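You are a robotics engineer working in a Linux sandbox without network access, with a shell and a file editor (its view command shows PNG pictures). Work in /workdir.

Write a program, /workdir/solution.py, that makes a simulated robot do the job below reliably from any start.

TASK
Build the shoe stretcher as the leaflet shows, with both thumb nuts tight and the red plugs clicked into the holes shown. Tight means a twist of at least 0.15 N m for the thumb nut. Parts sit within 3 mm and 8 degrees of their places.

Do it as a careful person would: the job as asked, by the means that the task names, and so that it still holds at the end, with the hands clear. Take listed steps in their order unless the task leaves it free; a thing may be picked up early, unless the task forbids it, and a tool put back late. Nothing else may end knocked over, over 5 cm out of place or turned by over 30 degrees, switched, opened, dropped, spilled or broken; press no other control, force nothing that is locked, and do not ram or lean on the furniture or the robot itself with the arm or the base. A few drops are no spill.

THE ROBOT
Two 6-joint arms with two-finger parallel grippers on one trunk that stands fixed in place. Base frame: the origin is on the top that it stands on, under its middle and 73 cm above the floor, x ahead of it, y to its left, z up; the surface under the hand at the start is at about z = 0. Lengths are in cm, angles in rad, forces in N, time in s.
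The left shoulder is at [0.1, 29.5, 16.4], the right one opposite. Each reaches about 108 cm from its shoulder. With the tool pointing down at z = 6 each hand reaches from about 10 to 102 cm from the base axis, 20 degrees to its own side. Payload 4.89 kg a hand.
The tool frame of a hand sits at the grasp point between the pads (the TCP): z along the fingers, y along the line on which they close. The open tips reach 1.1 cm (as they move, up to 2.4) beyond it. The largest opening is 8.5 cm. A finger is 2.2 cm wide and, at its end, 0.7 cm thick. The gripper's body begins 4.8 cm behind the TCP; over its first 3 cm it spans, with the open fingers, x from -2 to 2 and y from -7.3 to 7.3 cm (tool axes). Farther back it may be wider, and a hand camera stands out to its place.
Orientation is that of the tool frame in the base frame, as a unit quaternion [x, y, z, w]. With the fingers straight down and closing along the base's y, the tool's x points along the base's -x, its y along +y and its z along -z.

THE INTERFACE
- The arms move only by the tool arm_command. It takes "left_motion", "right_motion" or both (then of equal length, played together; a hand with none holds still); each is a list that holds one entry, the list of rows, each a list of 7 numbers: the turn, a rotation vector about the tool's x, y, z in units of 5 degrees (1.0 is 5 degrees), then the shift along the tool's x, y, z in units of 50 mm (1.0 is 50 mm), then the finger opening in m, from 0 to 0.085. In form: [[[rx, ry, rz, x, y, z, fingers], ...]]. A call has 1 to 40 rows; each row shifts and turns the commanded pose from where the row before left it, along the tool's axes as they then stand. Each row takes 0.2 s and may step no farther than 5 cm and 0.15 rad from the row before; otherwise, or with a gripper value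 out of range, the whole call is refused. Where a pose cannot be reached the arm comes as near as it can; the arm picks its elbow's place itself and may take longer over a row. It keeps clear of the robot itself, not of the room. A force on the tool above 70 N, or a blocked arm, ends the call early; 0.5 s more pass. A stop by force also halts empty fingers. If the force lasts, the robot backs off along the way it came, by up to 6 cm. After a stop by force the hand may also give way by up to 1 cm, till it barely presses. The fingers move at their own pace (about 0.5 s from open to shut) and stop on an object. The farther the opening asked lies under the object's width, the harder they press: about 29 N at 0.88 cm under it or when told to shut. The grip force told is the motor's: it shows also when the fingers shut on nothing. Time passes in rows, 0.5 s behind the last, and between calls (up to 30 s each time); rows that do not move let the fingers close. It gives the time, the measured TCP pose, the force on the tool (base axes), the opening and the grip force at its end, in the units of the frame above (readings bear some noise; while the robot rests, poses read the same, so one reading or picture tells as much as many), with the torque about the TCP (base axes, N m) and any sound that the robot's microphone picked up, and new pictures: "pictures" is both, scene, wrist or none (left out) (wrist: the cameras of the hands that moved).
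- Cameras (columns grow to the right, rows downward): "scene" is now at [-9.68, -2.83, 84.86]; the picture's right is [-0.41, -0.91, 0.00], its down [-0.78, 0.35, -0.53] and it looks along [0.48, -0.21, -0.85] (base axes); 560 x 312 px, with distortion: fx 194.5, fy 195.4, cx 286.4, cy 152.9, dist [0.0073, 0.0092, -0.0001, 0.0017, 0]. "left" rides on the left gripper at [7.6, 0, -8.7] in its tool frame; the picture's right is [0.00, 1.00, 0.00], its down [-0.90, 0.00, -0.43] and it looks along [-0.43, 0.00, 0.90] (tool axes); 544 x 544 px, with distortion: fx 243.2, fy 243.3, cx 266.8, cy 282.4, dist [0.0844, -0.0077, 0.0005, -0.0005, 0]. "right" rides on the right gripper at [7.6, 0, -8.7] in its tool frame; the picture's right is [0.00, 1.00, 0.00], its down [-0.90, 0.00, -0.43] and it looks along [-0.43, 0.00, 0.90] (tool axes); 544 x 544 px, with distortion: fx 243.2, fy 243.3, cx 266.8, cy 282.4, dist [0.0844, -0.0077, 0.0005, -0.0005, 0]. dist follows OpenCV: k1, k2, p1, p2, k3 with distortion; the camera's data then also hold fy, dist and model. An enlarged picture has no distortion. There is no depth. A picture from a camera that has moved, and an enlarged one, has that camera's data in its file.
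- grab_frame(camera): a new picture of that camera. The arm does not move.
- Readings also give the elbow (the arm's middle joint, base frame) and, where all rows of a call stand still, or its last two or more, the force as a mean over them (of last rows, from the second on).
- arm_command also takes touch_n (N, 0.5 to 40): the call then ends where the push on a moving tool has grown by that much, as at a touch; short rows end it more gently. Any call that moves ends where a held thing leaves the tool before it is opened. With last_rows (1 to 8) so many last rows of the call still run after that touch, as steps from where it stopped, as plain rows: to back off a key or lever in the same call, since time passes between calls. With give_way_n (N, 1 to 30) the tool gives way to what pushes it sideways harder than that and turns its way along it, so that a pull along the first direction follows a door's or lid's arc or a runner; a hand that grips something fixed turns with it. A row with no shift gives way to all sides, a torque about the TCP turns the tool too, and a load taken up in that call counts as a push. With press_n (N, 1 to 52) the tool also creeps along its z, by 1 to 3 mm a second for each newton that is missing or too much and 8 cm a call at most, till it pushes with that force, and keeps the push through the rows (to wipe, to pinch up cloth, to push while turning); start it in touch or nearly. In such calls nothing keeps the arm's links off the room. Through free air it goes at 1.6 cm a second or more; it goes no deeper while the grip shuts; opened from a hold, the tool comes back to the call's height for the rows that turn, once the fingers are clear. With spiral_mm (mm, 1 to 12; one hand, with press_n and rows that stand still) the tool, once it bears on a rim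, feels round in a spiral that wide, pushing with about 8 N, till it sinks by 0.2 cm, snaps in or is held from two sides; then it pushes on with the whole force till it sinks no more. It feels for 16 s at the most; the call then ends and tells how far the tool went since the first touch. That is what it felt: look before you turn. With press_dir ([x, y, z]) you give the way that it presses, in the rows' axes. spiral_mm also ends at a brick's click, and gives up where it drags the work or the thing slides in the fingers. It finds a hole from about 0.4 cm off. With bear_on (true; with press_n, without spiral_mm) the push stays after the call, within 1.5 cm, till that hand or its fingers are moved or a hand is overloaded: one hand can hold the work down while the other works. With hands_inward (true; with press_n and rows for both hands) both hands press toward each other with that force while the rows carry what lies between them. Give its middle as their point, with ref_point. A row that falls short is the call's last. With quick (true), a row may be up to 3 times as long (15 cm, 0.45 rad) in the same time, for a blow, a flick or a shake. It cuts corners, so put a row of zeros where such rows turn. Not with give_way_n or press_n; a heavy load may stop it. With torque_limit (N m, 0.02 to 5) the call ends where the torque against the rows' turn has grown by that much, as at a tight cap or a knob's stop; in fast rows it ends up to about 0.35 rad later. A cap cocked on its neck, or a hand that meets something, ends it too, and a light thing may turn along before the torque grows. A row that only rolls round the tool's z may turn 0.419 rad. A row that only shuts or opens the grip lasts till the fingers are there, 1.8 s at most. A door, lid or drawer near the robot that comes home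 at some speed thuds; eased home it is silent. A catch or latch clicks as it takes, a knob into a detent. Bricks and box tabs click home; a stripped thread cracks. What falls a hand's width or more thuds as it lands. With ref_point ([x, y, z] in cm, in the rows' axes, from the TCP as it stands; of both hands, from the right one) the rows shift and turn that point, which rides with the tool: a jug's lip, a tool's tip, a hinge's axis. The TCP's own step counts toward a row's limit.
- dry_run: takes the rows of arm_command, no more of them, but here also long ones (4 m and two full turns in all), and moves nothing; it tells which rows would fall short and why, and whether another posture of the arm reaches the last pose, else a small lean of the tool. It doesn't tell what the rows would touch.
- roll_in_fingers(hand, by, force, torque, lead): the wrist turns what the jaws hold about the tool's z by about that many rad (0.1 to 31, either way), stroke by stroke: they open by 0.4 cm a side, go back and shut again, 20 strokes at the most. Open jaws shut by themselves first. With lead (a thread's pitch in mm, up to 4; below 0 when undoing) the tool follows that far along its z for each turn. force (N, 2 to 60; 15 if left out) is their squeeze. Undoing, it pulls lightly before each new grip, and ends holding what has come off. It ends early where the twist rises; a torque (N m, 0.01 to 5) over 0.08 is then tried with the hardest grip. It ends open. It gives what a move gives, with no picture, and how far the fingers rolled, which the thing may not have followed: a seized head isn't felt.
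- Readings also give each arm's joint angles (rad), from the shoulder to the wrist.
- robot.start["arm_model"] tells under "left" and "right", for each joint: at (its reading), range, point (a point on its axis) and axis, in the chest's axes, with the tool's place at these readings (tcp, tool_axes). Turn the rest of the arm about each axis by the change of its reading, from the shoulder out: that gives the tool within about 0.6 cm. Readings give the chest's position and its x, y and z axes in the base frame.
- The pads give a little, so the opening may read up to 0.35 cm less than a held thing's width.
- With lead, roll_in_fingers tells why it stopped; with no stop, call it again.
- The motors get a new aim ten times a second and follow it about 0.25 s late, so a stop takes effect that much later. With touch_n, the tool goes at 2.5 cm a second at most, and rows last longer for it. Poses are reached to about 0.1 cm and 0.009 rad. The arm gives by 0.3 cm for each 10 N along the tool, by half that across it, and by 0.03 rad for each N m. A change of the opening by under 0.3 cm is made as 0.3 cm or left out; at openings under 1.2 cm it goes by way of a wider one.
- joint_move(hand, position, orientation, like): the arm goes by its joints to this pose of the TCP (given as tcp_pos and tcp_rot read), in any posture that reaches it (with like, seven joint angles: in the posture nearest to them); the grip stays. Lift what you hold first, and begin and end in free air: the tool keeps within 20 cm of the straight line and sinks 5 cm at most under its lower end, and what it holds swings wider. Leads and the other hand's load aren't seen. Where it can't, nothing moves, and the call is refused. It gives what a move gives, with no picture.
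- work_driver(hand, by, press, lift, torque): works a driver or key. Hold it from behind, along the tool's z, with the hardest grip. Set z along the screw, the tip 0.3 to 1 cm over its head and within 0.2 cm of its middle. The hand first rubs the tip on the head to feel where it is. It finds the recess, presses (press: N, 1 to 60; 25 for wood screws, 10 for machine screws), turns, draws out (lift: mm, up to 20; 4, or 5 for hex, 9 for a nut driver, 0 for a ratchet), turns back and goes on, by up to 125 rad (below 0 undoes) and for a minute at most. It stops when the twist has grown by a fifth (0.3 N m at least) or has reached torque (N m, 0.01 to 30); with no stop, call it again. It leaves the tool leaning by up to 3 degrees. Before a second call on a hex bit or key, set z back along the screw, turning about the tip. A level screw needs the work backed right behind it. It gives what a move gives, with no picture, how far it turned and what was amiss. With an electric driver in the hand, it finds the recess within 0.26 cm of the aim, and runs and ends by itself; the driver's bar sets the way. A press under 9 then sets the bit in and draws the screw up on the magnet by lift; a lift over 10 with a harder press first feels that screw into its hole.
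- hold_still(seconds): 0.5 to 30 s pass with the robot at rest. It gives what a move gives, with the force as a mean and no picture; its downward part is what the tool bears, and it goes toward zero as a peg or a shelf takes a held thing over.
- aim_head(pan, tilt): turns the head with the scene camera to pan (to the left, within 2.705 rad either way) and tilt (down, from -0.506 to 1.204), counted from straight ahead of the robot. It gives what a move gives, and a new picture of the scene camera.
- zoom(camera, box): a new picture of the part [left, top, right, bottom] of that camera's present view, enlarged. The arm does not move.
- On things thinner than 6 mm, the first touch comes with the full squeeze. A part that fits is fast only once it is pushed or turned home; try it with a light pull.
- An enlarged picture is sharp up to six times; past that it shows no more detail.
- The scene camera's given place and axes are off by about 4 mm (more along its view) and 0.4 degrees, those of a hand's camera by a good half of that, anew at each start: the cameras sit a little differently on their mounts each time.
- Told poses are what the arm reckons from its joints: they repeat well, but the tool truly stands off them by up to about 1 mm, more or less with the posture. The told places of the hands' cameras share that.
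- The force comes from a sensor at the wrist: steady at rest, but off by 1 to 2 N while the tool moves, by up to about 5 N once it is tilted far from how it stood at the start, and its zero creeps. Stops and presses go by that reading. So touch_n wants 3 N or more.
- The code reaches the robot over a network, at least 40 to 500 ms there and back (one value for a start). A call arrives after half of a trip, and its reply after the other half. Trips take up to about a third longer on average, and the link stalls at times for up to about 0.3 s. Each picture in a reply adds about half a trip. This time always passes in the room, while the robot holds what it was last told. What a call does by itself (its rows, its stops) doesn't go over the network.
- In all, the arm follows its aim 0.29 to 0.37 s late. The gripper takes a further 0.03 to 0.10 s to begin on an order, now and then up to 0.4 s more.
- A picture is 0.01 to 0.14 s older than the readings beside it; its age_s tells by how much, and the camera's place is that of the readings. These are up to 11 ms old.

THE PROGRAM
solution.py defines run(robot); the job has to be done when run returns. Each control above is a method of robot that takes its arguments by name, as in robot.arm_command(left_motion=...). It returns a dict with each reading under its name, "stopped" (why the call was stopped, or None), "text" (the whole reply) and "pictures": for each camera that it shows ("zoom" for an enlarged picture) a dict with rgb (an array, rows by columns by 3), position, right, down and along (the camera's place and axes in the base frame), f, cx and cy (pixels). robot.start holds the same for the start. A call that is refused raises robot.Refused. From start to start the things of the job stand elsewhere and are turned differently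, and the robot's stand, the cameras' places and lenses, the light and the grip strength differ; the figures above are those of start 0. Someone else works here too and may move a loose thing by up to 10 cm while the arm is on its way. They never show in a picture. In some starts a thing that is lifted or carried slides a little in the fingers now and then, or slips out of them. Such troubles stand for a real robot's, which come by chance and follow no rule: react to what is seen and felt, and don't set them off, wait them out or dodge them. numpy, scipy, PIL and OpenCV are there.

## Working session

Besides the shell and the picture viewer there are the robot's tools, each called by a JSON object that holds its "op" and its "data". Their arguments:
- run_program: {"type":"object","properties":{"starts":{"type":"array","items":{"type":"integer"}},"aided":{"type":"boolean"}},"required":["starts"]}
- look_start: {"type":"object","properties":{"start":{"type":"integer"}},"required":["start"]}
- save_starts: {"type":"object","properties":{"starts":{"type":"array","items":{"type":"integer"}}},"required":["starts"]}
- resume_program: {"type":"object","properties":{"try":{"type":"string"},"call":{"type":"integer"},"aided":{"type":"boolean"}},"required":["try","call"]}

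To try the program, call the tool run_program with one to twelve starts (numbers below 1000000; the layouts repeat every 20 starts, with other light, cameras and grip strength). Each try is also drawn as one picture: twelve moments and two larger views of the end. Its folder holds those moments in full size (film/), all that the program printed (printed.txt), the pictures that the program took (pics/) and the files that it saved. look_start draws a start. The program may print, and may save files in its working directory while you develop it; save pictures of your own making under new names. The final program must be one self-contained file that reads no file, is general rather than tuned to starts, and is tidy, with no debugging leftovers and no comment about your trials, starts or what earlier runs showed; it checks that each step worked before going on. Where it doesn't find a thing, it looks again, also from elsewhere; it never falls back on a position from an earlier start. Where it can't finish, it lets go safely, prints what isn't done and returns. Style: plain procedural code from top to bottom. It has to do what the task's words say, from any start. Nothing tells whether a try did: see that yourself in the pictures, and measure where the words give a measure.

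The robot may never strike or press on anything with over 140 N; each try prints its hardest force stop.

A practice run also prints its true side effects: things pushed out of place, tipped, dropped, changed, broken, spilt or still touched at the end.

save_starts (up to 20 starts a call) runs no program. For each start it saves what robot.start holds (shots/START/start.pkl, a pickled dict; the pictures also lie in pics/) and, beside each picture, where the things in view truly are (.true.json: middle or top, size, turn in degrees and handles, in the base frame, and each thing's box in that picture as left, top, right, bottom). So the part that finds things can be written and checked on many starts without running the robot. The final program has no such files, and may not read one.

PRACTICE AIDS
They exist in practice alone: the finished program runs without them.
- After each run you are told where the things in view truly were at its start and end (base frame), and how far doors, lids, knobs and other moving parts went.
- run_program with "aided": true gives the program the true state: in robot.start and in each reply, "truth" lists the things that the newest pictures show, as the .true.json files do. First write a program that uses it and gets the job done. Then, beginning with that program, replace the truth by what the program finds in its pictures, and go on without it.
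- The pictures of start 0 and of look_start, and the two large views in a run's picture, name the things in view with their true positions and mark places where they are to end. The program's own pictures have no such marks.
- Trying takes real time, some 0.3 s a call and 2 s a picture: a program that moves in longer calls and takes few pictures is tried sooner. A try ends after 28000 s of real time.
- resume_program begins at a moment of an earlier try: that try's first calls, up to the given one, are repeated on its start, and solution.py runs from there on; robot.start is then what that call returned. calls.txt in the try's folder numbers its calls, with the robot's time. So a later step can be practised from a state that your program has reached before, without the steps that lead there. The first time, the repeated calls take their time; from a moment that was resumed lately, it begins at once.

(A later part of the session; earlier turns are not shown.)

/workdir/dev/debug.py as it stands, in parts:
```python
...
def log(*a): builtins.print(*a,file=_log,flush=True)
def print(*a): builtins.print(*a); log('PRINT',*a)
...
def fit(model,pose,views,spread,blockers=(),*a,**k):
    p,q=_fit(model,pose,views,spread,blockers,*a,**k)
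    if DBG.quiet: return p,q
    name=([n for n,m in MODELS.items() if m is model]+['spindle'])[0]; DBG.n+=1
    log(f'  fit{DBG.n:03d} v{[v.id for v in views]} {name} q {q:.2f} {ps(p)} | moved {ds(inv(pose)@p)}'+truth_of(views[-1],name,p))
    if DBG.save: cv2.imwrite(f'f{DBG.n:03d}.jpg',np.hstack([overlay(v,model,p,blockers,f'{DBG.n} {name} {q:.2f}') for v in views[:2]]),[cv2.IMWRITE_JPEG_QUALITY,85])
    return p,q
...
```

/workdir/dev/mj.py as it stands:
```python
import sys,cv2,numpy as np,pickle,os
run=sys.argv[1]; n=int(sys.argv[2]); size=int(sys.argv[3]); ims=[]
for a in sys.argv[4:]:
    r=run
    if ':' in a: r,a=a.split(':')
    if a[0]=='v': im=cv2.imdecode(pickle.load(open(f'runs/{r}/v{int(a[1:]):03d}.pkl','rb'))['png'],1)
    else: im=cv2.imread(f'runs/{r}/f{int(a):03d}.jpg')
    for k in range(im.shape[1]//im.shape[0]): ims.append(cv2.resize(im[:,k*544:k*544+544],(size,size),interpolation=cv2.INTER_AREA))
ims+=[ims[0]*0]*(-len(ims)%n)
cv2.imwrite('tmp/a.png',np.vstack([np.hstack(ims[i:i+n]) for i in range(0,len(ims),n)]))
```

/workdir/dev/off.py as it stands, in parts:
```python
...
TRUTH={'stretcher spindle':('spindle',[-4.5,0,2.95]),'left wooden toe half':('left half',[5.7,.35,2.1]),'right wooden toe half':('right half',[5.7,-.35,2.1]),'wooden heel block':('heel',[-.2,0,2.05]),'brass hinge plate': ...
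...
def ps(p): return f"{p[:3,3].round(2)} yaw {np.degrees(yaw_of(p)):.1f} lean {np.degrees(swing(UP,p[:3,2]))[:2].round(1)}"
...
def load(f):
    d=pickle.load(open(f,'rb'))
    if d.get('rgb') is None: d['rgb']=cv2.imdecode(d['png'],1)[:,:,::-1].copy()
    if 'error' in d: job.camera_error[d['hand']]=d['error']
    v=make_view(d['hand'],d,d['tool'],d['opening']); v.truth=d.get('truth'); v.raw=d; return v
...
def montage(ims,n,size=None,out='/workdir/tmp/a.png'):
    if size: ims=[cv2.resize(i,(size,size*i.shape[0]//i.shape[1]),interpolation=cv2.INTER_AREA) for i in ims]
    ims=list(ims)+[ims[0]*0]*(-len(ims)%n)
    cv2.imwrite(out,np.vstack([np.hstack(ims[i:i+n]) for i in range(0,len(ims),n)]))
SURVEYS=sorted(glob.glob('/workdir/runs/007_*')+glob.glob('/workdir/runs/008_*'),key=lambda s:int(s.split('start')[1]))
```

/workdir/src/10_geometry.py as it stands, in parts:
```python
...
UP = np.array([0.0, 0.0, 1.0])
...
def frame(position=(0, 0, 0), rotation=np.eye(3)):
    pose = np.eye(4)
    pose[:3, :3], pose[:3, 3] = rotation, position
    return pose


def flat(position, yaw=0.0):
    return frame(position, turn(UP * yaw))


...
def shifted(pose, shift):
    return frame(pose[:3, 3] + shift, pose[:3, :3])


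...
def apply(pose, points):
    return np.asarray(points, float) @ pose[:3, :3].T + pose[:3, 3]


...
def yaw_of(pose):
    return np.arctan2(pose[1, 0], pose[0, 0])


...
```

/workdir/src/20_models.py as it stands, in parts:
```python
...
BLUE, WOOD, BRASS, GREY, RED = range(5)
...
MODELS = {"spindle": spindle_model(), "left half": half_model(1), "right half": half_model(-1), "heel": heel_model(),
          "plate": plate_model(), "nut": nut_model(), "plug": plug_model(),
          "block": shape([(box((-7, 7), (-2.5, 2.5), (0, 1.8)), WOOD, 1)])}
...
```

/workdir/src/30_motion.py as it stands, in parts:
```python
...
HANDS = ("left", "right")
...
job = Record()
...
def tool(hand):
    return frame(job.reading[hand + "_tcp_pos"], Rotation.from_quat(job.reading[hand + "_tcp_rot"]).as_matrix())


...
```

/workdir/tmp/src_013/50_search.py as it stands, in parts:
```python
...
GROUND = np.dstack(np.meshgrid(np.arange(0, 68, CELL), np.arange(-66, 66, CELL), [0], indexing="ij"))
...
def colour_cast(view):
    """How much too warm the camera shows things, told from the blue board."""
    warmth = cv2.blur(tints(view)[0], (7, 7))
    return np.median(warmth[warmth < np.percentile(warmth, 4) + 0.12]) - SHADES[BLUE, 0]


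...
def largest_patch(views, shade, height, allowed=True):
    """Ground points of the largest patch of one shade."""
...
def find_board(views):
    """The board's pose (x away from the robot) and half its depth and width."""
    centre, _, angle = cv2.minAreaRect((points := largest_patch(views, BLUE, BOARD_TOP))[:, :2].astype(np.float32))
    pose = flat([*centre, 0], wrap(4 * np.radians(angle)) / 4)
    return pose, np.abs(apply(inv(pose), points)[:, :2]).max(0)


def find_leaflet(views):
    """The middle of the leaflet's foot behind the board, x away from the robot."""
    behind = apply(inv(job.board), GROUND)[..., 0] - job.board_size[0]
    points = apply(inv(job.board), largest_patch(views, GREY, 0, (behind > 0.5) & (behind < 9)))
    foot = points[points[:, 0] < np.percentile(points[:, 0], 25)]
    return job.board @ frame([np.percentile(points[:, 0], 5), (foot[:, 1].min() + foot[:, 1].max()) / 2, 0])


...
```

```bash
cd /workdir && sed -n '84,110p' runs/014_start221/log.txt | sed 's/F\[.*//' | cut -c1-200; grep -h "<- calibrate" runs/014_*/log.txt | awk 'NR%2==0' | cut -c17-140
```

```text
== tune_camera left [139s]
== inspect left spindle [139s]
   #47 t73 R 18  [ 37.85 -52.07  28.11] y-0.3 
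   #49 t77 L 18  [26.84  0.2  16.37] y-47.0 
  fit014 v[26] spindle q 0.74 [19.87  1.64  0.76] yaw -116.4 lean [0.1 0.3] | moved [-0.1   0.13 -0.3 ] [-0.2 -0.   0.2] | true-fit [-0.28  0.03  0.29] yaw -116.0 tilt 0
   #52 t80 L 6  [24.36 -1.55 15.99] y-35.5 
   #55 t83 L 10  [21.34  1.59 13.72] y-0.8 
   #58 t87 L 12  [22.01  4.27 15.61] y50.1 
   #61 t92 L 18  [19.92  1.64 16.61] y-52.4 
   #64 t96 L 13  [19.52  0.2  13.61] y-104.4 
   #67 t100 L 12  [16.86  0.22 15.72] y-155.9 
  fit015 v[27] spindle q 0.74 [19.82  1.69  0.74] yaw -116.3 lean [0.3 0.6] | moved [-0.01 -0.08 -0.02] [-0.6  0.   0.1] | true-fit [-0.24 -0.01  0.31] yaw -116.0 tilt 0
  fit016 v[28] spindle q 0.81 [19.59  1.81  0.64] yaw -116.3 lean [0.2 0.6] | moved [-0.03 -0.34 -0.12] [-0.6 -0.1  0.1] | true-fit [-0.01 -0.14  0.42] yaw -116.0 tilt 0
  fit017 v[29] spindle q 0.79 [19.52  1.85  0.69] yaw -116.3 lean [0.1 0.7] | moved [-0.03 -0.42 -0.07] [-0.7 -0.3  0.1] | true-fit [ 0.06 -0.18  0.38] yaw -116.0 tilt 0
  fit018 v[30] spindle q 0.64 [19.96  1.53  0.84] yaw -116.4 lean [-0.3 -0.3] | moved [0.06 0.12 0.08] [ 0.4 -0.1 -0.1] | true-fit [-0.35  0.13  0.23] yaw -116.0 tilt 0
  fit019 v[31] spindle q 0.75 [19.83  1.55  0.67] yaw -116.3 lean [0.3 0.5] | moved [ 0.1  -0.01 -0.09] [-0.6  0.1  0.1] | true-fit [-0.25  0.13  0.38] yaw -116.0 tilt 0
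  fit020 v[32] spindle q 0.81 [19.56  1.3   0.7 ] yaw -116.3 lean [-0.1 -0.1] | moved [ 0.44 -0.14 -0.06] [ 0.1 -0.   0.1] | true-fit [0.05 0.36 0.35] yaw -116.0 tilt 0
== calibrate left [167s]
   <- calibrate [-0.19 -0.04 -0.37] [-0.1 -0.1 -0. ] [19.6   1.59  1.03] yaw -116.3 lean [0.  0.4] misfit 2.80
  fit021 v[27] spindle q 0.74 [19.57  1.58  1.06] yaw -116.3 lean [0.2 0.6] | moved [ 0.02 -0.02  0.02] [-0.2  0.   0. ] | true-fit [0.01 0.09 0.  ] yaw -116.0 tilt 0
  fit022 v[28] spindle q 0.81 [19.58  1.59  1.01] yaw -116.3 lean [0.1 0.5] | moved [ 0.01 -0.01 -0.03] [-0.2 -0.   0.1] | true-fit [-0.    0.08  0.06] yaw -116.0 tilt 0
  fit023 v[29] spindle q 0.79 [19.6   1.59  1.02] yaw -116.3 lean [0.1 0.6] | moved [-0.01 -0.   -0.02] [-0.2 -0.   0. ] | true-fit [-0.02  0.08  0.05] yaw -116.0 tilt 0
  fit024 v[30] spindle q 0.64 [19.63  1.58  1.09] yaw -116.5 lean [-0.4 -0.2] | moved [-0.01  0.03  0.05] [ 0.7 -0.1 -0.2] | true-fit [-0.02  0.07 -0.02] yaw -116.0 tilt 0
  fit025 v[31] spindle q 0.75 [19.61  1.61  1.04] yaw -116.3 lean [0.2 0.6] | moved [-0.03  0.    0.  ] [-0.3  0.   0.1] | true-fit [-0.03  0.06  0.02] yaw -116.0 tilt 0
  fit026 v[32] spindle q 0.81 [19.59  1.57  1.02] yaw -116.4 lean [-0.   0.1] | moved [ 0.01  0.   -0.01] [ 0.3  0.1 -0. ] | true-fit [0.   0.09 0.03] yaw -116.0 tilt 0
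== calibrate left [167s]
   <- calibrate [-0.19 -0.04 -0.37] [-0.1 -0.1 -0. ] [19.6   1.59  1.03] yaw -116.3 lean [0.  0.4] misfit 2.59
[-0.1   0.13 -0.11] [ 0.1  0.  -0.1] [ 22.02 -12.93   1.07] yaw -176.1 lean [ 0.2 -0.3] misfit 1.39
[ 0.26  0.17 -0.4 ] [ 0.1 -0.2  0.1] [ 22.07 -12.93   1.09] yaw -176.0 lean [ 0.3 -0.3] misfit 2.34
[ 0.16 -0.18  0.19] [0.1 0.1 0.2] [19.71  1.61  1.06] yaw -116.6 lean [0.1 0.1] misfit 0.76
[-0.19 -0.04 -0.37] [-0.1 -0.1 -0. ] [19.6   1.59  1.03] yaw -116.3 lean [0.  0.4] misfit 2.59
[ 0.19 -0.12  0.21] [-0.  -0.   0.1] [15.05 -8.55  1.07] yaw 135.4 lean [-0.1 -0. ] misfit 0.92
[-0.05 -0.04 -0.68] [0.3 0.1 0.1] [15.05 -8.49  1.02] yaw 135.3 lean [-0.2  0.1] misfit 2.28
[ 0.21 -0.03 -0.36] [ 0.  -0.1  0. ] [17.04  0.55  1.02] yaw 138.1 lean [-0.2 -0. ] misfit 1.21
[-0.16 -0.02 -0.22] [0. 0. 0.] [17.05  0.58  1.02] yaw 138.1 lean [-0.3 -0. ] misfit 2.08
[ 0.31  0.09 -0.22] [0.  0.1 0.1] [29.06 -9.84  1.1 ] yaw -90.0 lean [0.2 0.2] misfit 1.28
[-0.23 -0.25  0.12] [-0.1 -0.   0.1] [28.99 -9.97  1.05] yaw -90.1 lean [0.  0.2] misfit 1.35
[-0.12  0.38  0.23] [-0.  -0.2  0. ] [23.57  0.44  1.07] yaw -89.4 lean [-0.1  0.2] misfit 1.25
[-0.02  0.12 -0.31] [ 0.1 -0.1  0.1] [23.63  0.43  1.02] yaw -89.3 lean [-0.2  0.2] misfit 1.78
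[-0.16 -0.13  0.04] [ 0. -0. -0.] [ 25.97 -12.91   1.09] yaw -109.3 lean [0.3 0.1] misfit 1.96
[0.1  0.36 0.38] [-0.1  0.1 -0. ] [ 26.04 -12.9    1.03] yaw -109.3 lean [0.2 0.2] misfit 1.27
[-0.02 -0.13 -0.04] [ 0.1 -0.   0.1] [16.3   3.4   1.06] yaw 143.7 lean [-0.3 -0.1] misfit 1.73
[ 0.14  0.13 -0.53] [ 0.2 -0.  -0. ] [16.31  3.4   1.  ] yaw 143.6 lean [-0.2  0. ] misfit 1.76
[0.12 0.11 0.41] [ 0.   0.  -0.1] [30.54  1.24  1.1 ] yaw 24.9 lean [ 0.2 -0.1] misfit 1.83
[-0.19  0.02  0.16] [ 0.2  0.  -0.1] [30.67  1.32  1.08] yaw 24.9 lean [0.3 0. ] misfit 1.02
[-0.12  0.1   0.17] [ 0.   0.1 -0. ] [28.59 -3.04  1.1 ] yaw -89.5 lean [0.1 0.2] misfit 1.29
[ 0.26 -0.16 -0.52] [-0.1  0.  -0.1] [28.62 -3.02  1.01] yaw -89.7 lean [-0.1  0.1] misfit 1.89
[-0.45 -0.02  0.73] [0.  0.1 0. ] [ 22.33 -10.35   1.13] yaw 94.5 lean [0.2 0.3] misfit 3.09
[0.22 0.04 0.04] [-0.1  0.1  0.1] [ 22.26 -10.42   1.03] yaw 94.6 lean [0.  0.1] misfit 0.72
```

```bash
cd /workdir && cat > tmp/x.py <<'E'
exec(open('dev/off.py').read())
import collections
z=collections.defaultdict(collections.Counter)
for d in sorted(glob.glob('runs/014_*'))+sorted(glob.glob('runs/013_*')):
    fs=sorted(glob.glob(d+'/v*.pkl'))
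    seen=set()
    for f in fs[::3]:
        for t in pickle.load(open(f,'rb'))['truth'] or []:
            seen.add((t['name'],t['centre'][2],t.get('tilt')))
    for n,h,t in seen:
        if t==0 or t==1: z[n][h]+=1
for n in z: print(n,sorted(z[n].items()))
E
python tmp/x.py; cat > tmp/y.py <<'E'
exec(open('dev/off.py').read())
for d in sorted(glob.glob('runs/014_*')):
    st=load(d+'/v020.pkl').raw['state']; print(d,ps(st['board']),st['board_size'],'leaflet in board',ps(inv(st['board'])@st['leaflet']))
montage([load(f'runs/014_start225/v00{i}.pkl').rgb[:,:,::-1] for i in (1,2)],2)
E
python tmp/y.py
```

```text
right wooden toe half [(3.1, 16), (3.5, 13), (9.3, 3), (9.4, 4), (9.5, 1), (10.5, 1), (10.6, 1), (10.7, 4), (10.8, 4), (10.9, 3)]
thumb nut [(1.7, 16), (6.6, 2), (7.2, 12), (8.0, 1), (8.1, 4), (8.2, 1), (8.3, 1), (8.8, 1), (9.0, 2), (9.3, 1), (9.6, 1), (9.7, 1), (9.8, 1), (9.9, 1), (10.0, 4), (10.1, 3), (10.2, 4)]
red bunion plug [(3.0, 16), (4.2, 6), (5.4, 2), (5.5, 3), (5.6, 1), (6.4, 1), (6.5, 1), (6.6, 1), (6.7, 1), (6.8, 1), (9.5, 1), (9.6, 3), (9.7, 3), (9.8, 3), (9.9, 1)]
stretcher spindle [(3.9, 1), (4.0, 16), (12.1, 2), (12.2, 1)]
wooden heel block [(3.0, 1), (3.1, 16), (3.5, 9), (7.8, 2), (7.9, 1), (8.9, 2), (9.0, 1), (9.1, 2), (10.5, 2), (10.6, 2)]
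brass hinge plate [(1.9, 16), (5.7, 3), (5.8, 13), (7.4, 2), (7.5, 2), (8.7, 5), (8.8, 1), (8.9, 1), (10.3, 2), (10.4, 4), (10.5, 1)]
left wooden toe half [(3.1, 16), (3.5, 13), (9.3, 2), (10.3, 3), (10.6, 1), (10.7, 3), (10.8, 3), (10.9, 3), (11.1, 1)]
stretcher leaflet [(13.3, 16)]
blue work board [(0.9, 16)]
drilled plug block [(1.9, 16)]
runs/014_start220 [ 34.2  -13.05   0.  ] yaw 0.0 lean [0. 0.] [14.1  37.05] leaflet in board [17.1  -6.15  0.  ] yaw 0.0 lean [0. 0.]
runs/014_start221 [32.97  3.84  0.  ] yaw 0.9 lean [0. 0.] [14.31 37.47] leaflet in board [18.75 -2.34  0.  ] yaw 0.0 lean [0. 0.]
runs/014_start222 [ 29.4  -13.35   0.  ] yaw 0.0 lean [0. 0.] [14.4  37.35] leaflet in board [17.1 -0.9  0. ] yaw 0.0 lean [0. 0.]
runs/014_start223 [34.48 -3.03  0.  ] yaw 0.4 lean [0. 0.] [14.36 37.26] leaflet in board [17.35  9.06  0.  ] yaw 0.0 lean [0. 0.]
runs/014_start224 [34.65 -7.95  0.  ] yaw 0.0 lean [0. 0.] [14.25 37.35] leaflet in board [16.65  0.45  0.  ] yaw 0.0 lean [0. 0.]
runs/014_start225 [31.79 -7.97  0.  ] yaw -2.6 lean [0. 0.] [14.59 37.5 ] leaflet in board [19.97  5.92  0.  ] yaw -0.0 lean [0. 0.]
runs/014_start226 [28.75  2.43  0.  ] yaw 0.7 lean [0. 0.] [14.64 37.12] leaflet in board [17.   -0.56  0.  ] yaw -0.0 lean [0. 0.]
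runs/014_start227 [34.35 -7.8   0.  ] yaw 0.0 lean [0. 0.] [14.55 36.9 ] leaflet in board [17.25  4.2   0.  ] yaw 0.0 lean [0. 0.]
runs/014_start229 [32.94 -2.72  0.  ] yaw -1.2 lean [0. 0.] [14.23 37.1 ] leaflet in board [18.07  0.11  0.  ] yaw 0.0 lean [0. 0.]
runs/014_start230 [34.2   7.05  0.  ] yaw 0.0 lean [0. 0.] [14.4  37.35] leaflet in board [18.3  -1.95  0.  ] yaw 0.0 lean [0. 0.]
runs/014_start231 [34.05 -1.35  0.  ] yaw 0.0 lean [0. 0.] [14.25 37.05] leaflet in board [16.95 -1.8   0.  ] yaw 0.0 lean [0. 0.]
runs/014_start237 [34.5   7.05  0.  ] yaw 0.0 lean [0. 0.] [14.4  36.75] leaflet in board [17.1  -4.05  0.  ] yaw 0.0 lean [0. 0.]
```

View /workdir/tmp/a.png

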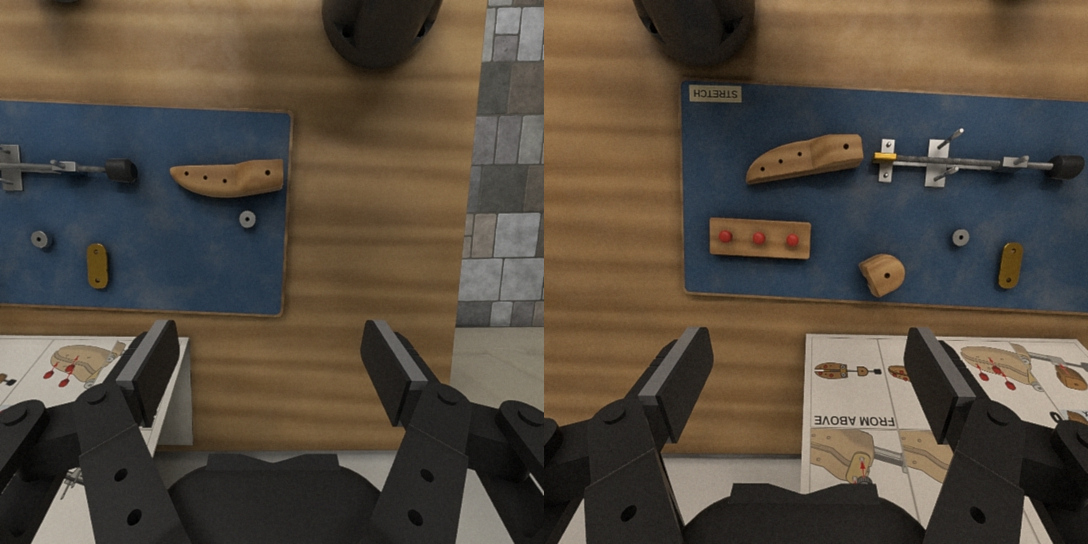

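```bash
cd /workdir && grep -h "^      >" runs/01[1-4]_*/log.txt | grep -v "out of reach" | sed 's/[0-9.]\+/N/g' | cut -c1-170 | sort | uniq -c | sort -rn | head -20; awk '/^== fit_|^== sight_seat/{print FILENAME": "FNR" "$0}' runs/014_start230/log.txt | cut -c24-80 | head -20; sed -n '270,345p' runs/014_start230/log.txt | grep -E "TOUCH|fit|<-|touch_n" | sed 's/T\[[^]]*\]//' | cut -c1-190
```

```text
     23       > heard: snap
     18       > fingers rolled: N | strokes: N
      5       > fingers rolled: N | strokes: N | stopped: the jaws are shut, and hold nothing
      3       > fingers rolled: N | strokes: N | stopped: the twist at the wrist rose to the torque asked for
      1       > fingers rolled: N | strokes: N | stopped: the grip shut on nothing
xt: 140 == fit_half left half 1 [218s]
xt: 159 == sight_seat left spindle [245s]
xt: 163 == fit_half left half 1 [248s]
xt: 186 == fit_half left half 1 [277s]
xt: 204 == sight_seat left spindle [303s]
xt: 230 == fit_half right half -1 [372s]
xt: 249 == sight_seat right spindle [403s]
xt: 263 == sight_seat right spindle [439s]
xt: 290 == fit_plate [502s]
xt: 309 == sight_seat left spindle [532s]
xt: 330 == fit_nut (quick) nut 1
xt: 348 == sight_seat left spindle [604s]
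xt: 364 == sight_seat left spindle [639s]
xt: 376 == sight_seat left spindle [662s]
xt: 390 == sight_seat left spindle [691s]
xt: 398 == fit_nut (quick) nut 1
xt: 654 == fit_nut (quick) nut 1
xt: 781 == fit_nut (quick) nut 1
xt: 1020 == fit_nut (quick) nut 1
xt: 1184 == fit_nut (quick) nut 1
  fit061 v[59] right half q 0.83 [24.22 -1.68  8.79] yaw -83.5 lean [ 6.5 -1.8] | moved [ 0.03  0.08 -0.18] [ 2.5  1.5 -1.1] | true-fit [ 0.16 -0.02 -0.04] yaw -84.0 tilt 6
  fit062 v[60] right half q 0.83 [24.01 -1.94  7.35] yaw -82.2 lean [-0.1 -0. ] | moved [ 0.04  0.01 -0.03] [ 0.1 -0.2  0. ] | true-fit [ 0.16  0.03 -0.06] yaw -82.0 tilt 1
   #201 t342 R 40 {'touch_n': 4} [24.64 -6.26  6.12] y-81.7 F[-0.3, -0.1, 0.1]  w3.75 g35.9 stopped in row 38 (right hand): TOUCH
   #202 t344 R 7 {'touch_n': 4} [24.63 -6.26  6.12] y-81.7 F[-1.0, -0.5, 0.8]  w3.75 g36.5 stopped in row 3 (right hand): TOUCH
   #206 t356 R 11 {'touch_n': 8} [24.7  -7.47  7.91] y8.3 F[-0.01, -0.21, 0.12]  w0.0 g24.2 
   #207 t359 R 16 {'touch_n': 4} [24.7  -7.47  6.37] y8.3 F[0.0, -0.1, 0.7]  w0.0 g23.5 stopped in row 14 (right hand): TOUCH
   <- press_on (np.float64(-0.12050016794921792), False)
  fit063 v[61] spindle q 0.78 [26.29 -1.46  1.13] yaw -81.6 lean [ 0.4 -0.3] | moved [-0.07  0.11 -0.01] [-0.2  0.1  0.3] | true-fit [ 0.08  0.03 -0.11] yaw -82.0 tilt 0
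  fit064 v[61] right half q 0.82 [24.1  -1.68  1.58] yaw -82.0 lean [0.2 1.6] | moved [-0.12 -0.1   0.08] [-1.9  0.  -0.5] | true-fit [ 0.1  -0.02 -0.14] yaw -82.0 tilt 0
   <- check_seat 0.0
== fit_plate [502s]
  fit065 v[62] plate q 0.88 [42.51 17.04  1.68] yaw 89.9 lean [-0.5 -0.4] | moved [-0.18  0.03 -0.08] [-0.1  0.4  0.2] | true-fit [-0.01 -0.04  0.07] yaw -90.0 tilt 0
   #219 t382 L 17 {'touch_n': 8} [42.51 17.04  5.01] y-0.1 F[-0.7, 0.17, 0.25]  w4.65 g0.0 
  fit066 v[62, 63] plate q 0.85 [42.52 17.03  1.78] yaw -90.2 lean [-1.1  0.4] | moved [0.02 0.01 0.1 ] [-0.4 -1.1 -0.1] | true-fit [-0.02 -0.03 -0.03] yaw -90.0 tilt 0
  fit067 v[63] plate q 0.85 [42.52 17.02  1.78] yaw -90.0 lean [-1.1  0.4] | moved [ 0.01  0.   -0.  ] [0.  0.  0.1] | true-fit [-0.02 -0.02 -0.03] yaw -90.0 tilt 0
   #222 t385 L 5 {'touch_n': 6} [42.48 17.06  3.83] y-0.1 F[-0.57, 0.14, 0.29]  w4.65 g0.1 
  fit068 v[64] plate q 0.93 [42.61 17.16 10.23] yaw -90.1 lean [0.  0.2] | moved [ 0.    0.04 -0.02] [-0.2  0.   0. ] | true-fit [-0.11 -0.06 -0.08] yaw -90.0 tilt 0
   <- take [26.27 -1.5   5.71] yaw -81.6 lean [ 0.4 -0.3]
  fit069 v[65] spindle q 0.69 [26.37 -1.38  1.12] yaw -82.2 lean [-0.2  0.5] | moved [-0.07  0.09 -0.01] [-0.8 -0.5 -0.6] | true-fit [-0.08 -0.09 -0.06] yaw -82.0 tilt 0
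  fit070 v[65] spindle q 0.83 [26.36 -1.41  1.12] yaw -82.3 lean [0.  0.4] | moved [ 0.03 -0.02 -0.  ] [ 0.1  0.2 -0.1] | true-fit [-0.07 -0.05 -0.07] yaw -82.0 tilt 0
   <- sight_seat [26.38 -1.41  5.7 ] yaw -82.3 lean [0. 0.]
  fit071 v[66] plate q 0.79 [26.4  -1.36  8.5 ] yaw -82.2 lean [0.6 0.1] | moved [-0.07 -0.03  0.01] [-0.2  0.1 -0.2] | true-fit [-0.   -0.04 -0.15] yaw -82.0 tilt 1
  fit072 v[67] plate q 0.82 [26.4  -1.46  7.35] yaw -82.0 lean [0.2 0.2] | moved [ 0.02  0.04 -0.02] [-0.1  0.   0.1] | true-fit [ 0.   -0.04 -0.1 ] yaw -82.0 tilt 0
   #239 t412 L 14 {'touch_n': 4} [26.29 -1.5   8.02] y8.1 F[-0.7, 0.0, 0.7]  w2.8 g38.6 stopped in row 12 (left hand): TOUCH
   #240 t414 L 5 {'touch_n': 4} [26.28 -1.49  8.02] y8.1 F[-0.6, 0.6, 1.0]  w2.8 g39.0 stopped in row 3 (left hand): TOUCH
  fit073 v[68] spindle q 0.61 [26.32 -1.37  1.18] yaw -82.1 lean [-0.2  0.3] | moved [-0.02 -0.05  0.06] [ 0.1 -0.1  0. ] | true-fit [-0.03 -0.1  -0.11] yaw -82.0 tilt 0
  fit074 v[68] plate q 0.81 [26.34 -1.47  5.67] yaw -82.5 lean [-0.2  0.5] | moved [ 0.12 -0.03 -0.09] [-0.2  0.1 -0.4] | true-fit [-0.04 -0.03 -0.02] yaw -83.0 tilt 0
   <- check_seat 0.0
== fit_nut (quick) nut 1
  fit075 v[69] nut q 0.90 [30.87 14.79  0.67] yaw 1.2 lean [-0.8 -0.8] | moved [ 0.07 -0.22 -0.28] [-1.  -0.8  0.3] | true-fit [-0.06 -0.    0.33] yaw 123.0 tilt 0
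   #250 t428 L 17 {'touch_n': 8} [30.84 14.78  5.25] y-29.0 F[-0.13, -0.03, 0.3]  w4.08 g0.0 
  fit076 v[69, 70] nut q 0.87 [30.83 14.81  1.06] yaw -27.0 lean [-0.   0.8] | moved [-0.03 -0.01  0.39] [-0.4  0.7  1.8] | true-fit [-0.03 -0.01 -0.06] yaw 123.0 tilt 0
  fit077 v[70] nut q 0.86 [30.84 14.8   1.04] yaw -26.7 lean [0.  0.8] | moved [ 0.02 -0.   -0.02] [ 0.  -0.   0.3] | true-fit [-0.05  0.   -0.04] yaw 123.0 tilt 0
   #253 t432 L 6 {'touch_n': 6} [30.8  14.78  4.04] y-27.0 F[-0.27, 0.11, 0.11]  w4.08 g0.1 
  fit078 v[71] nut q 0.75 [30.56 14.95  9.23] yaw -27.2 lean [1.3 2.5] | moved [-0.34  0.03 -0.08] [-0.   2.8 -0.2] | true-fit [ 0.21 -0.14 -0.33] yaw 130.0 tilt 0
```

```bash
cd /workdir && sed -n '345,396p' runs/014_start230/log.txt | grep -E "TOUCH|fit0|<-" | sed 's/T\[[^]]*\]//' | cut -c1-190; sed -n '245,264p' runs/014_start230/log.txt | grep -E "TOUCH|fit0|<-" | sed 's/T\[[^]]*\]//' | cut -c1-190; python dev/mj.py 014_start230 4 400 78 81 82 85 86 89 90 14_start221:x 2>/dev/null || python dev/mj.py 014_start230 4 400 78 81 82 85 86 89 90 014_start221:69
```

```text
  fit078 v[71] nut q 0.75 [30.56 14.95  9.23] yaw -27.2 lean [1.3 2.5] | moved [-0.34  0.03 -0.08] [-0.   2.8 -0.2] | true-fit [ 0.21 -0.14 -0.33] yaw 130.0 tilt 0
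   <- take [28.43 -1.06  6.05] yaw -52.1 lean [-0.2  0.3]
  fit079 v[72] spindle q 0.64 [26.4  -1.44  1.08] yaw -81.7 lean [ 0.7 -0.1] | moved [ 0.08  0.07 -0.1 ] [0.5 0.9 0.4] | true-fit [-0.05  0.02 -0.09] yaw -82.0 tilt 0
  fit080 v[72] spindle q 0.87 [26.37 -1.39  1.09] yaw -82.2 lean [ 0.6 -0.1] | moved [-0.05 -0.02  0.01] [ 0.  -0.1 -0.4] | true-fit [-0.05 -0.03 -0.09] yaw -82.0 tilt 0
   <- sight_seat [28.45 -1.14  6.  ] yaw -52.2 lean [-0. -0.]
  fit081 v[73] nut q 0.82 [28.37 -1.23  8.4 ] yaw -51.8 lean [0.3 0.6] | moved [ 0.05 -0.08 -0.05] [-0.1  0.6  0.4] | true-fit [ 0.13 -0.17 -0.3 ] yaw 105.0 tilt 2
  fit082 v[74] nut q 0.84 [28.5  -1.2   7.27] yaw -52.3 lean [-0.4  0.5] | moved [ 0.06  0.01 -0.08] [-0.4  0.1  0. ] | true-fit [ 0.09 -0.1  -0.17] yaw 105.0 tilt 3
   #271 t460 L 12 {'touch_n': 4} [28.53 -1.12 10.34] y-52.3 F[-0.5, -0.1, 0.3]  w2.12 g36.8 stopped in row 4 (left hand): TOUCH
  fit083 v[75] spindle q 0.65 [26.41 -1.44  1.08] yaw -81.6 lean [ 1.  -0.4] | moved [0.   0.01 0.  ] [0.4 0.2 0.1] | true-fit [-0.03  0.04 -0.1 ] yaw -82.0 tilt 0
  fit084 v[75] spindle q 0.85 [26.38 -1.4   1.1 ] yaw -82.1 lean [ 0.9 -0.4] | moved [-0.05 -0.03  0.01] [ 0.  -0.1 -0.5] | true-fit [-0.03 -0.01 -0.11] yaw -82.0 tilt 0
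   <- sight_seat [28.43 -1.16  6.01] yaw -52.1 lean [-0.  0.]
  fit085 v[76] nut q 0.86 [28.46 -1.16  8.51] yaw -52.0 lean [-0.1  0. ] | moved [ 0.07 -0.01 -0.08] [-0.3 -0.2  0. ] | true-fit [ 0.04 -0.04 -0.11] yaw 105.0 tilt 3
  fit086 v[77] nut q 0.88 [28.46 -1.17  7.3 ] yaw -52.0 lean [-0.8 -0.5] | moved [ 0.02  0.01 -0.06] [-0.  -0.8 -0. ] | true-fit [ 0.05 -0.04 -0.1 ] yaw 105.0 tilt 3
   #281 t471 L 12 {'touch_n': 4} [28.39 -1.1  10.25] y-52.3 F[-0.9, 1.0, 0.1]  w2.12 g35.7 stopped in row 5 (left hand): TOUCH
   #282 t472 L 10 {'touch_n': 4} [28.38 -1.09 10.22] y-52.3 F[-0.9, 0.2, -0.5]  w2.12 g37.0 stopped in row 3 (left hand): TOUCH
  fit087 v[78] spindle q 0.65 [26.44 -1.39  1.09] yaw -81.6 lean [ 1.1 -0.5] | moved [-0.04  0.03  0.  ] [0.2 0.1 0. ] | true-fit [-0.05  0.   -0.12] yaw -82.0 tilt 0
  fit088 v[78] spindle q 0.85 [26.4  -1.35  1.1 ] yaw -82.1 lean [ 1.1 -0.6] | moved [-0.05 -0.03  0.01] [ 0.  -0.1 -0.5] | true-fit [-0.05 -0.05 -0.13] yaw -82.0 tilt 0
   <- sight_seat [28.45 -1.12  6.02] yaw -52.1 lean [-0.  0.]
  fit089 v[79] nut q 0.88 [28.46 -1.11  8.52] yaw -52.0 lean [-0.  -0.6] | moved [ 0.09  0.01 -0.03] [ 0.2 -0.5 -0. ] | true-fit [ 0.04  0.01 -0.02] yaw 105.0 tilt 2
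  fit090 v[80] nut q 0.88 [28.45 -1.15  7.4 ] yaw -52.1 lean [-0.5  0.1] | moved [-0.   -0.   -0.03] [ 0.1 -0.2 -0. ] | true-fit [-0.05  0.04  0.  ] yaw 105.0 tilt 1
   #294 t489 L 13 {'touch_n': 4} [28.56 -1.09 10.31] y-52.0 F[-1.2, 0.0, 1.0]  w2.12 g36.6 stopped in row 6 (left hand): TOUCH
   #295 t490 L 10 {'touch_n': 4} [28.56 -1.09 10.31] y-52.0 F[-1.2, -0.3, 0.7]  w2.12 g36.5 stopped in row 3 (left hand): TOUCH
  fit091 v[81] spindle q 0.65 [26.41 -1.4   1.09] yaw -81.6 lean [ 1.2 -0.5] | moved [ 0.01 -0.03  0.  ] [-0.   0.1  0. ] | true-fit [-0.02  0.02 -0.12] yaw -82.0 tilt 0
  fit092 v[81] spindle q 0.84 [26.37 -1.36  1.1 ] yaw -82.0 lean [ 1.2 -0.5] | moved [-0.05 -0.03  0.01] [ 0.  -0.1 -0.4] | true-fit [-0.02 -0.04 -0.13] yaw -82.0 tilt 0
   <- sight_seat [28.42 -1.13  6.02] yaw -52.0 lean [-0. -0.]
  fit053 v[54] right half q 0.84 [ 31.72 -18.66   8.59] yaw -113.2 lean [ 0.1 -0.5] | moved [ 0.07 -0.13 -0.12] [0.4 0.3 0.9] | true-fit [ 0.07  0.06 -0.05] yaw -113.0 tilt 1
   <- take [24.29 -1.72  1.54] yaw -83.1 lean [ 0.1 -0.3]
  fit054 v[55] spindle q 0.68 [26.22 -1.55  1.15] yaw -81.9 lean [ 0.3 -0.4] | moved [ 0.08 -0.17 -0.02] [0.1 0.3 0.7] | true-fit [ 0.14  0.12 -0.12] yaw -82.0 tilt 0
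  fit055 v[55] spindle q 0.73 [26.22 -1.55  1.16] yaw -81.8 lean [ 0.3 -0.4] | moved [-0. -0.  0.] [ 0. -0.  0.] | true-fit [ 0.14  0.11 -0.13] yaw -82.0 tilt 0
   <- sight_seat [24.12 -1.87  1.55] yaw -82.3 lean [-0. -0.]
  fit056 v[56] right half q 0.82 [24.06 -1.84  8.59] yaw -82.4 lean [ 0.3 -0.1] | moved [-0.01 -0.03 -0.02] [-0.1  0.   0. ] | true-fit [ 0.14  0.05 -0.06] yaw -82.0 tilt 0
  fit057 v[57] right half q 0.84 [24.16 -1.85  7.4 ] yaw -82.5 lean [-0.2 -0. ] | moved [-0.    0.03  0.  ] [-0.1  0.   0. ] | true-fit [ 0.15  0.04 -0.02] yaw -83.0 tilt 1
   #189 t320 R 40 {'touch_n': 4} [24.49 -6.76  9.46] y-83.1 F[-0.5, -1.0, -0.6]  w3.75 g36.4 stopped in row 14 (right hand): TOUCH
   #190 t322 R 31 {'touch_n': 4} [24.48 -6.8   9.43] y-83.1 F[-1.1, -0.7, -1.5]  w3.75 g36.5 stopped in row 3 (right hand): TOUCH
```

View /workdir/tmp/a.png

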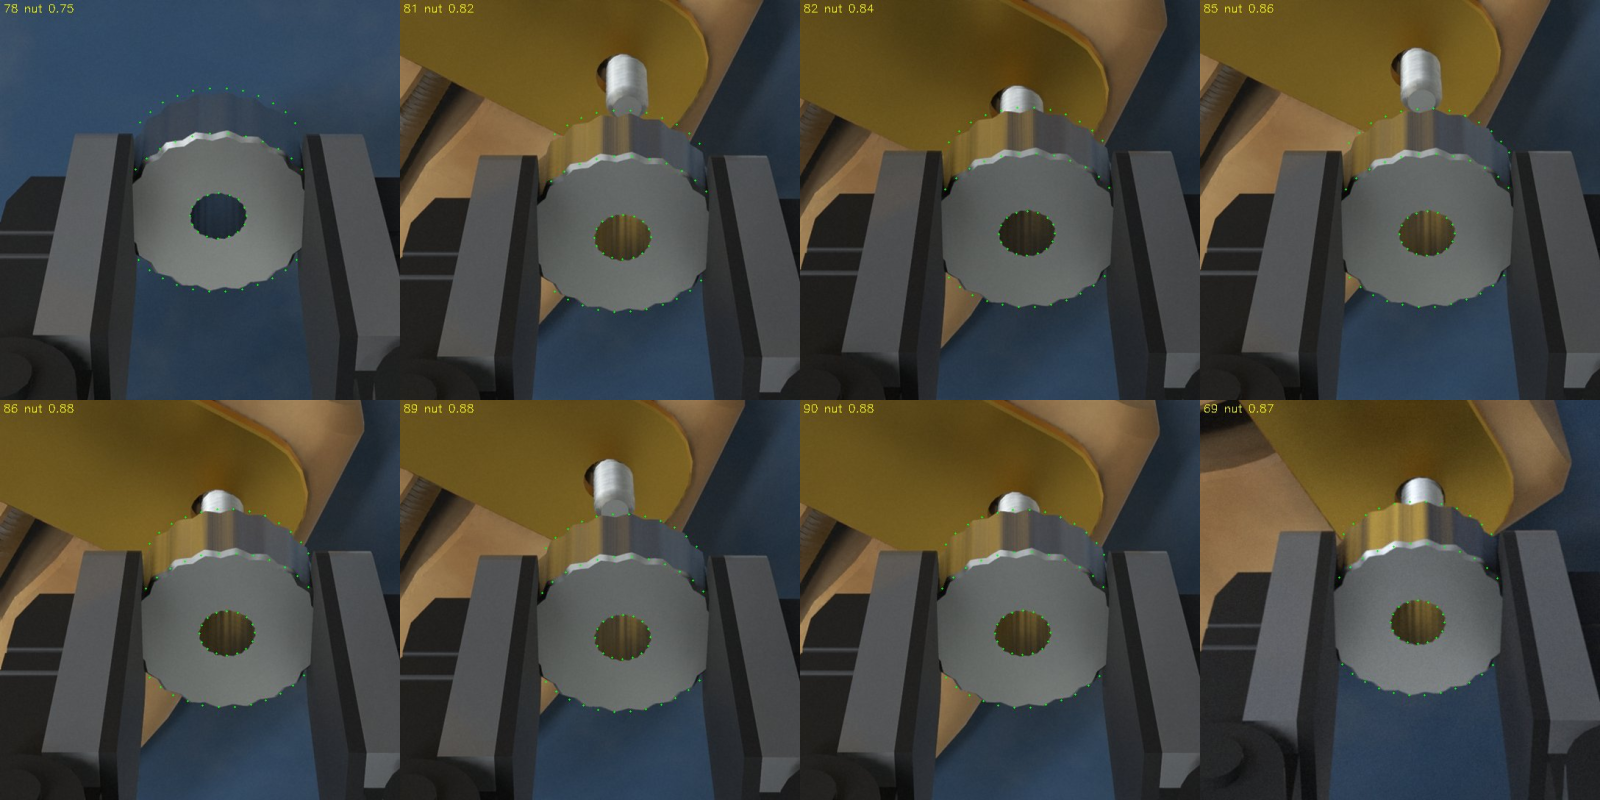

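```bash
cd /workdir && cat > tmp/h1.py <<'E'
exec(open('dev/off.py').read())
import re,collections
cases=[]
for d in sorted(glob.glob('runs/014_*')):
    for m in re.finditer(r'fit\d+ v\[(\d+)\] ([a-z ]+) q ([\d.]+) \[([^\]]+)\]',open(d+'/log.txt').read()):
        if float(m[4].split()[2])>4.5 and m[2]!='spindle':
            r=pickle.load(open(f'{d}/v{int(m[1]):03d}.pkl','rb')); l=r['state']['load'][r['hand']]
            if l and l.name.rstrip(' 123')==m[2]: cases.append((f'{d}/v{int(m[1]):03d}.pkl',m[2]))
cases=sorted(set(cases)); print(len(cases))
S={'now':[0.3,0.1,0.15,0.04,0.08,0.08],'a':[0.2,0.1,0.5,0.04,0.08,0.08],'b':[0.3,0.1,1.0,0.04,0.08,0.08],'c':[1,0.1,1,0.04,0.08,0.08],'d':[0.15,0.1,1.0,0.02,0.04,0.08]}
res=collections.defaultdict(list); rng=np.random.default_rng(0)
for f,name in cases[int(sys.argv[1])::2]:
    v=load(f); l=v.raw['state']['load'][v.hand]; p=v.tool@l.pose; off=[o for n,o in TRUTH.values() if n==name][0]
    t=min((t for t in v.truth if TRUTH.get(t['name'],[0])[0]==name),key=lambda t:norm(t['centre']-apply(p,off)))
    if t['tilt']>4: continue
    p=shifted(p,t['centre']-apply(p,off))
    for slide in (0,0.4):
        e=shifted(p,v.tool[:3,:3]@[rng.normal()*0.07,0,0]+UP*(slide+rng.normal()*.07))
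        for k,s in S.items():
            q,ql=fit(MODELS[name],e,[v],s,pivot=v.tool@frame([0,0,1.8]))
            res[name[-4:],slide,k].append([*((apply(q,off)-t['centre'])@v.tool[:3,:3]),ql])
for k in sorted(res):
    a=np.array(res[k]); print(k,len(a),'mean',a.mean(0),'sd',a.std(0)[:3])
E
python tmp/h1.py 0
```

```text
251
('half', 0, 'a') 36 mean [ 0.06  0.01 -0.05  0.81] sd [0.1  0.06 0.06]
('half', 0, 'b') 36 mean [ 0.06  0.01 -0.05  0.81] sd [0.1  0.06 0.06]
('half', 0, 'c') 36 mean [ 0.06  0.01 -0.05  0.81] sd [0.1  0.06 0.06]
('half', 0, 'd') 36 mean [ 0.06  0.01 -0.05  0.81] sd [0.09 0.06 0.06]
('half', 0, 'now') 36 mean [ 0.06  0.01 -0.04  0.81] sd [0.1  0.06 0.06]
('half', 0.4, 'a') 36 mean [ 0.06  0.01 -0.05  0.81] sd [0.1  0.06 0.06]
('half', 0.4, 'b') 36 mean [ 0.06  0.01 -0.05  0.81] sd [0.1  0.06 0.06]
('half', 0.4, 'c') 36 mean [ 0.06  0.01 -0.05  0.81] sd [0.1  0.06 0.06]
('half', 0.4, 'd') 36 mean [ 0.06  0.01 -0.05  0.81] sd [0.09 0.06 0.06]
('half', 0.4, 'now') 36 mean [ 0.08  0.01 -0.07  0.8 ] sd [0.1  0.06 0.06]
('heel', 0, 'a') 15 mean [-0.01 -0.   -0.05  0.78] sd [0.07 0.06 0.04]
('heel', 0, 'b') 15 mean [-0.01 -0.   -0.05  0.78] sd [0.07 0.06 0.04]
('heel', 0, 'c') 15 mean [-0.01 -0.   -0.05  0.78] sd [0.08 0.06 0.04]
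('heel', 0, 'd') 15 mean [-0.01 -0.   -0.05  0.78] sd [0.07 0.06 0.04]
('heel', 0, 'now') 15 mean [-0.01 -0.   -0.05  0.78] sd [0.07 0.06 0.04]
('heel', 0.4, 'a') 15 mean [-0.01 -0.   -0.05  0.78] sd [0.07 0.06 0.04]
('heel', 0.4, 'b') 15 mean [-0.01 -0.   -0.05  0.78] sd [0.07 0.06 0.04]
('heel', 0.4, 'c') 15 mean [-0.01 -0.   -0.05  0.78] sd [0.08 0.06 0.04]
('heel', 0.4, 'd') 15 mean [-0.01 -0.   -0.05  0.78] sd [0.07 0.06 0.04]
('heel', 0.4, 'now') 15 mean [ 0.01 -0.   -0.07  0.78] sd [0.08 0.06 0.04]
('late', 0, 'a') 15 mean [-0.    0.02 -0.07  0.83] sd [0.05 0.05 0.06]
('late', 0, 'b') 15 mean [ 0.    0.02 -0.07  0.83] sd [0.05 0.05 0.07]
('late', 0, 'c') 15 mean [ 0.    0.02 -0.07  0.83] sd [0.06 0.05 0.07]
('late', 0, 'd') 15 mean [-0.    0.02 -0.06  0.83] sd [0.04 0.05 0.05]
('late', 0, 'now') 15 mean [-0.02  0.02 -0.03  0.83] sd [0.05 0.05 0.05]
('late', 0.4, 'a') 15 mean [ 0.02  0.02 -0.09  0.83] sd [0.05 0.05 0.06]
('late', 0.4, 'b') 15 mean [ 0.    0.02 -0.07  0.83] sd [0.06 0.05 0.07]
('late', 0.4, 'c') 15 mean [ 0.01  0.02 -0.08  0.83] sd [0.06 0.05 0.07]
('late', 0.4, 'd') 15 mean [-0.    0.02 -0.06  0.83] sd [0.05 0.05 0.06]
('late', 0.4, 'now') 15 mean [ 0.11  0.03 -0.24  0.82] sd [0.04 0.05 0.04]
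('nut', 0, 'a') 35 mean [-0.05 -0.01  0.02  0.87] sd [0.05 0.06 0.06]
('nut', 0, 'b') 35 mean [-0.07 -0.01  0.04  0.87] sd [0.05 0.06 0.05]
('nut', 0, 'c') 35 mean [-0.08 -0.01  0.06  0.87] sd [0.06 0.06 0.05]
('nut', 0, 'd') 35 mean [-0.04 -0.01  0.    0.87] sd [0.04 0.06 0.08]
('nut', 0, 'now') 35 mean [-0.05 -0.01  0.01  0.87] sd [0.06 0.06 0.04]
('nut', 0.4, 'a') 35 mean [-0.03 -0.01 -0.01  0.87] sd [0.05 0.06 0.07]
('nut', 0.4, 'b') 35 mean [-0.06 -0.01  0.03  0.87] sd [0.05 0.06 0.06]
('nut', 0.4, 'c') 35 mean [-0.07 -0.01  0.04  0.87] sd [0.06 0.06 0.05]
('nut', 0.4, 'd') 35 mean [-0.05 -0.01  0.01  0.87] sd [0.05 0.06 0.08]
('nut', 0.4, 'now') 35 mean [ 0.18 -0.01 -0.29  0.79] sd [0.09 0.06 0.09]
('plug', 0, 'a') 22 mean [-0.    0.04 -0.1   0.88] sd [0.04 0.04 0.09]
('plug', 0, 'b') 22 mean [ 0.    0.04 -0.11  0.88] sd [0.06 0.04 0.1 ]
('plug', 0, 'c') 22 mean [ 0.    0.04 -0.11  0.88] sd [0.07 0.04 0.11]
('plug', 0, 'd') 22 mean [ 0.    0.04 -0.11  0.88] sd [0.05 0.04 0.11]
('plug', 0, 'now') 22 mean [-0.04  0.04 -0.04  0.86] sd [0.05 0.04 0.04]
('plug', 0.4, 'a') 22 mean [ 0.03  0.04 -0.15  0.88] sd [0.05 0.04 0.1 ]
('plug', 0.4, 'b') 22 mean [ 0.01  0.04 -0.13  0.88] sd [0.06 0.04 0.12]
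('plug', 0.4, 'c') 22 mean [ 0.02  0.04 -0.14  0.89] sd [0.07 0.04 0.11]
('plug', 0.4, 'd') 22 mean [-0.    0.04 -0.11  0.87] sd [0.06 0.04 0.13]
('plug', 0.4, 'now') 22 mean [ 0.14  0.04 -0.35  0.82] sd [0.05 0.04 0.07]
```

```bash
cd /workdir && cat > tmp/y.py <<'E'
exec(open('dev/off.py').read())
def new(views):
    behind = apply(inv(job.board), GROUND)[..., 0] - job.board_size[0]
    points = apply(inv(job.board), largest_patch(views, GREY, 0, (behind > 0.5) & (behind < 12)))
    front = np.percentile(points[:, 0], 3)
    foot = points[points[:, 0] < front + 5]
    return job.board @ frame([front, (foot[:, 1].min() + foot[:, 1].max()) / 2, 0]), np.ptp(foot[:,1])
sets=[[load(d+f'/v00{i}.pkl') for i in (1,2)] for d in sorted(glob.glob('runs/014_*'))]
for d in SURVEYS:
    try: sets.append([load(f'{d}/sv_{h}.pkl') for h in HANDS])
    except Exception as e: pass
job.camera_error={h:np.eye(4) for h in HANDS}; job.cast={}
for vs in sets:
    for v in vs: job.cast[v.hand]=colour_cast(v)
    job.board,job.board_size=find_board(vs)
    t=[t for v in vs for t in v.truth if 'leaflet' in t['name']][0]; T=flat(t['centre'],np.radians(t['yaw']+90))
    b=[t for v in vs for t in v.truth if 'board' in t['name']][0]
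    n,w=new(vs)
    print(t['yaw'],b['yaw'],round(np.degrees(yaw_of(job.board)),1),apply(inv(T),find_leaflet(vs)[:3,3])[:2],apply(inv(T),n[:3,3])[:2],round(w,1))
E
python tmp/y.py
```

```text
-91.0 -90.0 0.0 [-9.6   0.03] [-9.62  0.93] 45.6
-89.0 -89.0 0.9 [-9.35  0.06] [-9.45  0.03] 42.1
-90.0 -90.0 0.0 [-9.3   0.45] [-9.3  1.8] 49.2
-90.0 -90.0 0.4 [-9.31 -0.55] [-9.45 -0.72] 43.8
-90.0 -90.0 0.0 [-9.2  0.5] [-9.5   2.15] 47.1
-91.0 -93.0 -2.6 [-9.45  4.07] [-9.52  2.15] 46.3
-90.0 -89.0 0.7 [-9.74  0.09] [-9.77  0.07] 41.5
-91.0 -90.0 0.0 [-9.4   0.14] [-9.41  0.44] 42.0
-90.0 -91.0 -1.2 [-9.48  0.01] [-9.53  0.2 ] 41.8
-90.0 -90.0 0.0 [-9.2 -0.1] [-9.5 -0.4] 42.6
-90.0 -90.0 0.0 [-9.5  -0.15] [-9.5  -0.15] 41.1
-89.0 -90.0 0.0 [-9.1   0.26] [-9.1   0.26] 40.8
-91.0 -90.0 0.0 [-9.3  -0.26] [-9.61  0.33] 46.2
-89.0 -89.0 0.6 [-9.52 -0.24] [-9.54 -1.04] 48.3
-90.0 -90.0 0.0 [-9.3  0.9] [-9.6   1.95] 47.7
-90.0 -90.0 0.0 [-9.8  -0.55] [-10.1   -2.05] 45.9
-90.0 -90.0 0.0 [-9.2  0.5] [-9.5   1.85] 46.5
-91.0 -93.0 -2.9 [-9.57  0.47] [-9.53  2.23] 46.7
-90.0 -89.0 0.5 [-9.13 -0.51] [-9.16 -1.12] 43.2
-91.0 -90.0 0.0 [-9.11  0.29] [-9.14  2.24] 46.8
-90.0 -91.0 -1.4 [-9.5   1.22] [-9.5   3.07] 47.5
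-90.0 -90.0 0.0 [-9.5 -0.7] [-9.5  -2.35] 45.9
-90.0 -90.0 0.3 [-9.4   0.15] [-9.45  1.93] 46.5
-90.0 -90.0 0.0 [-9.2   0.45] [-9.2  2.1] 46.8
-88.0 -91.0 -0.9 [-9.19  0.04] [-9.33 -1.55] 45.3
-90.0 -90.0 0.0 [-9.3   0.45] [-9.3  1.5] 47.4
-91.0 -90.0 0.0 [-9.69 -0.52] [-9.71  0.53] 48.0
-89.0 -90.0 0.0 [-9.3   0.36] [-9.26  2.16] 46.8
-89.0 -90.0 0.0 [-9.12 -0.79] [-9.14 -1.99] 47.7
-90.0 -91.0 -1.2 [-9.08 -0.38] [-9.18 -1.95] 46.5
-90.0 -90.0 0.0 [-9.5 -0.5] [-9.8 -1.1] 47.4
-89.0 -90.0 0.0 [-9.09  0.86] [-9.05  2.66] 46.8
-89.0 -89.0 0.9 [-9.48 -0.54] [-9.49 -1.5 ] 48.0
-90.0 -90.0 0.0 [-9.3   0.15] [-9.3  1.2] 46.8
```

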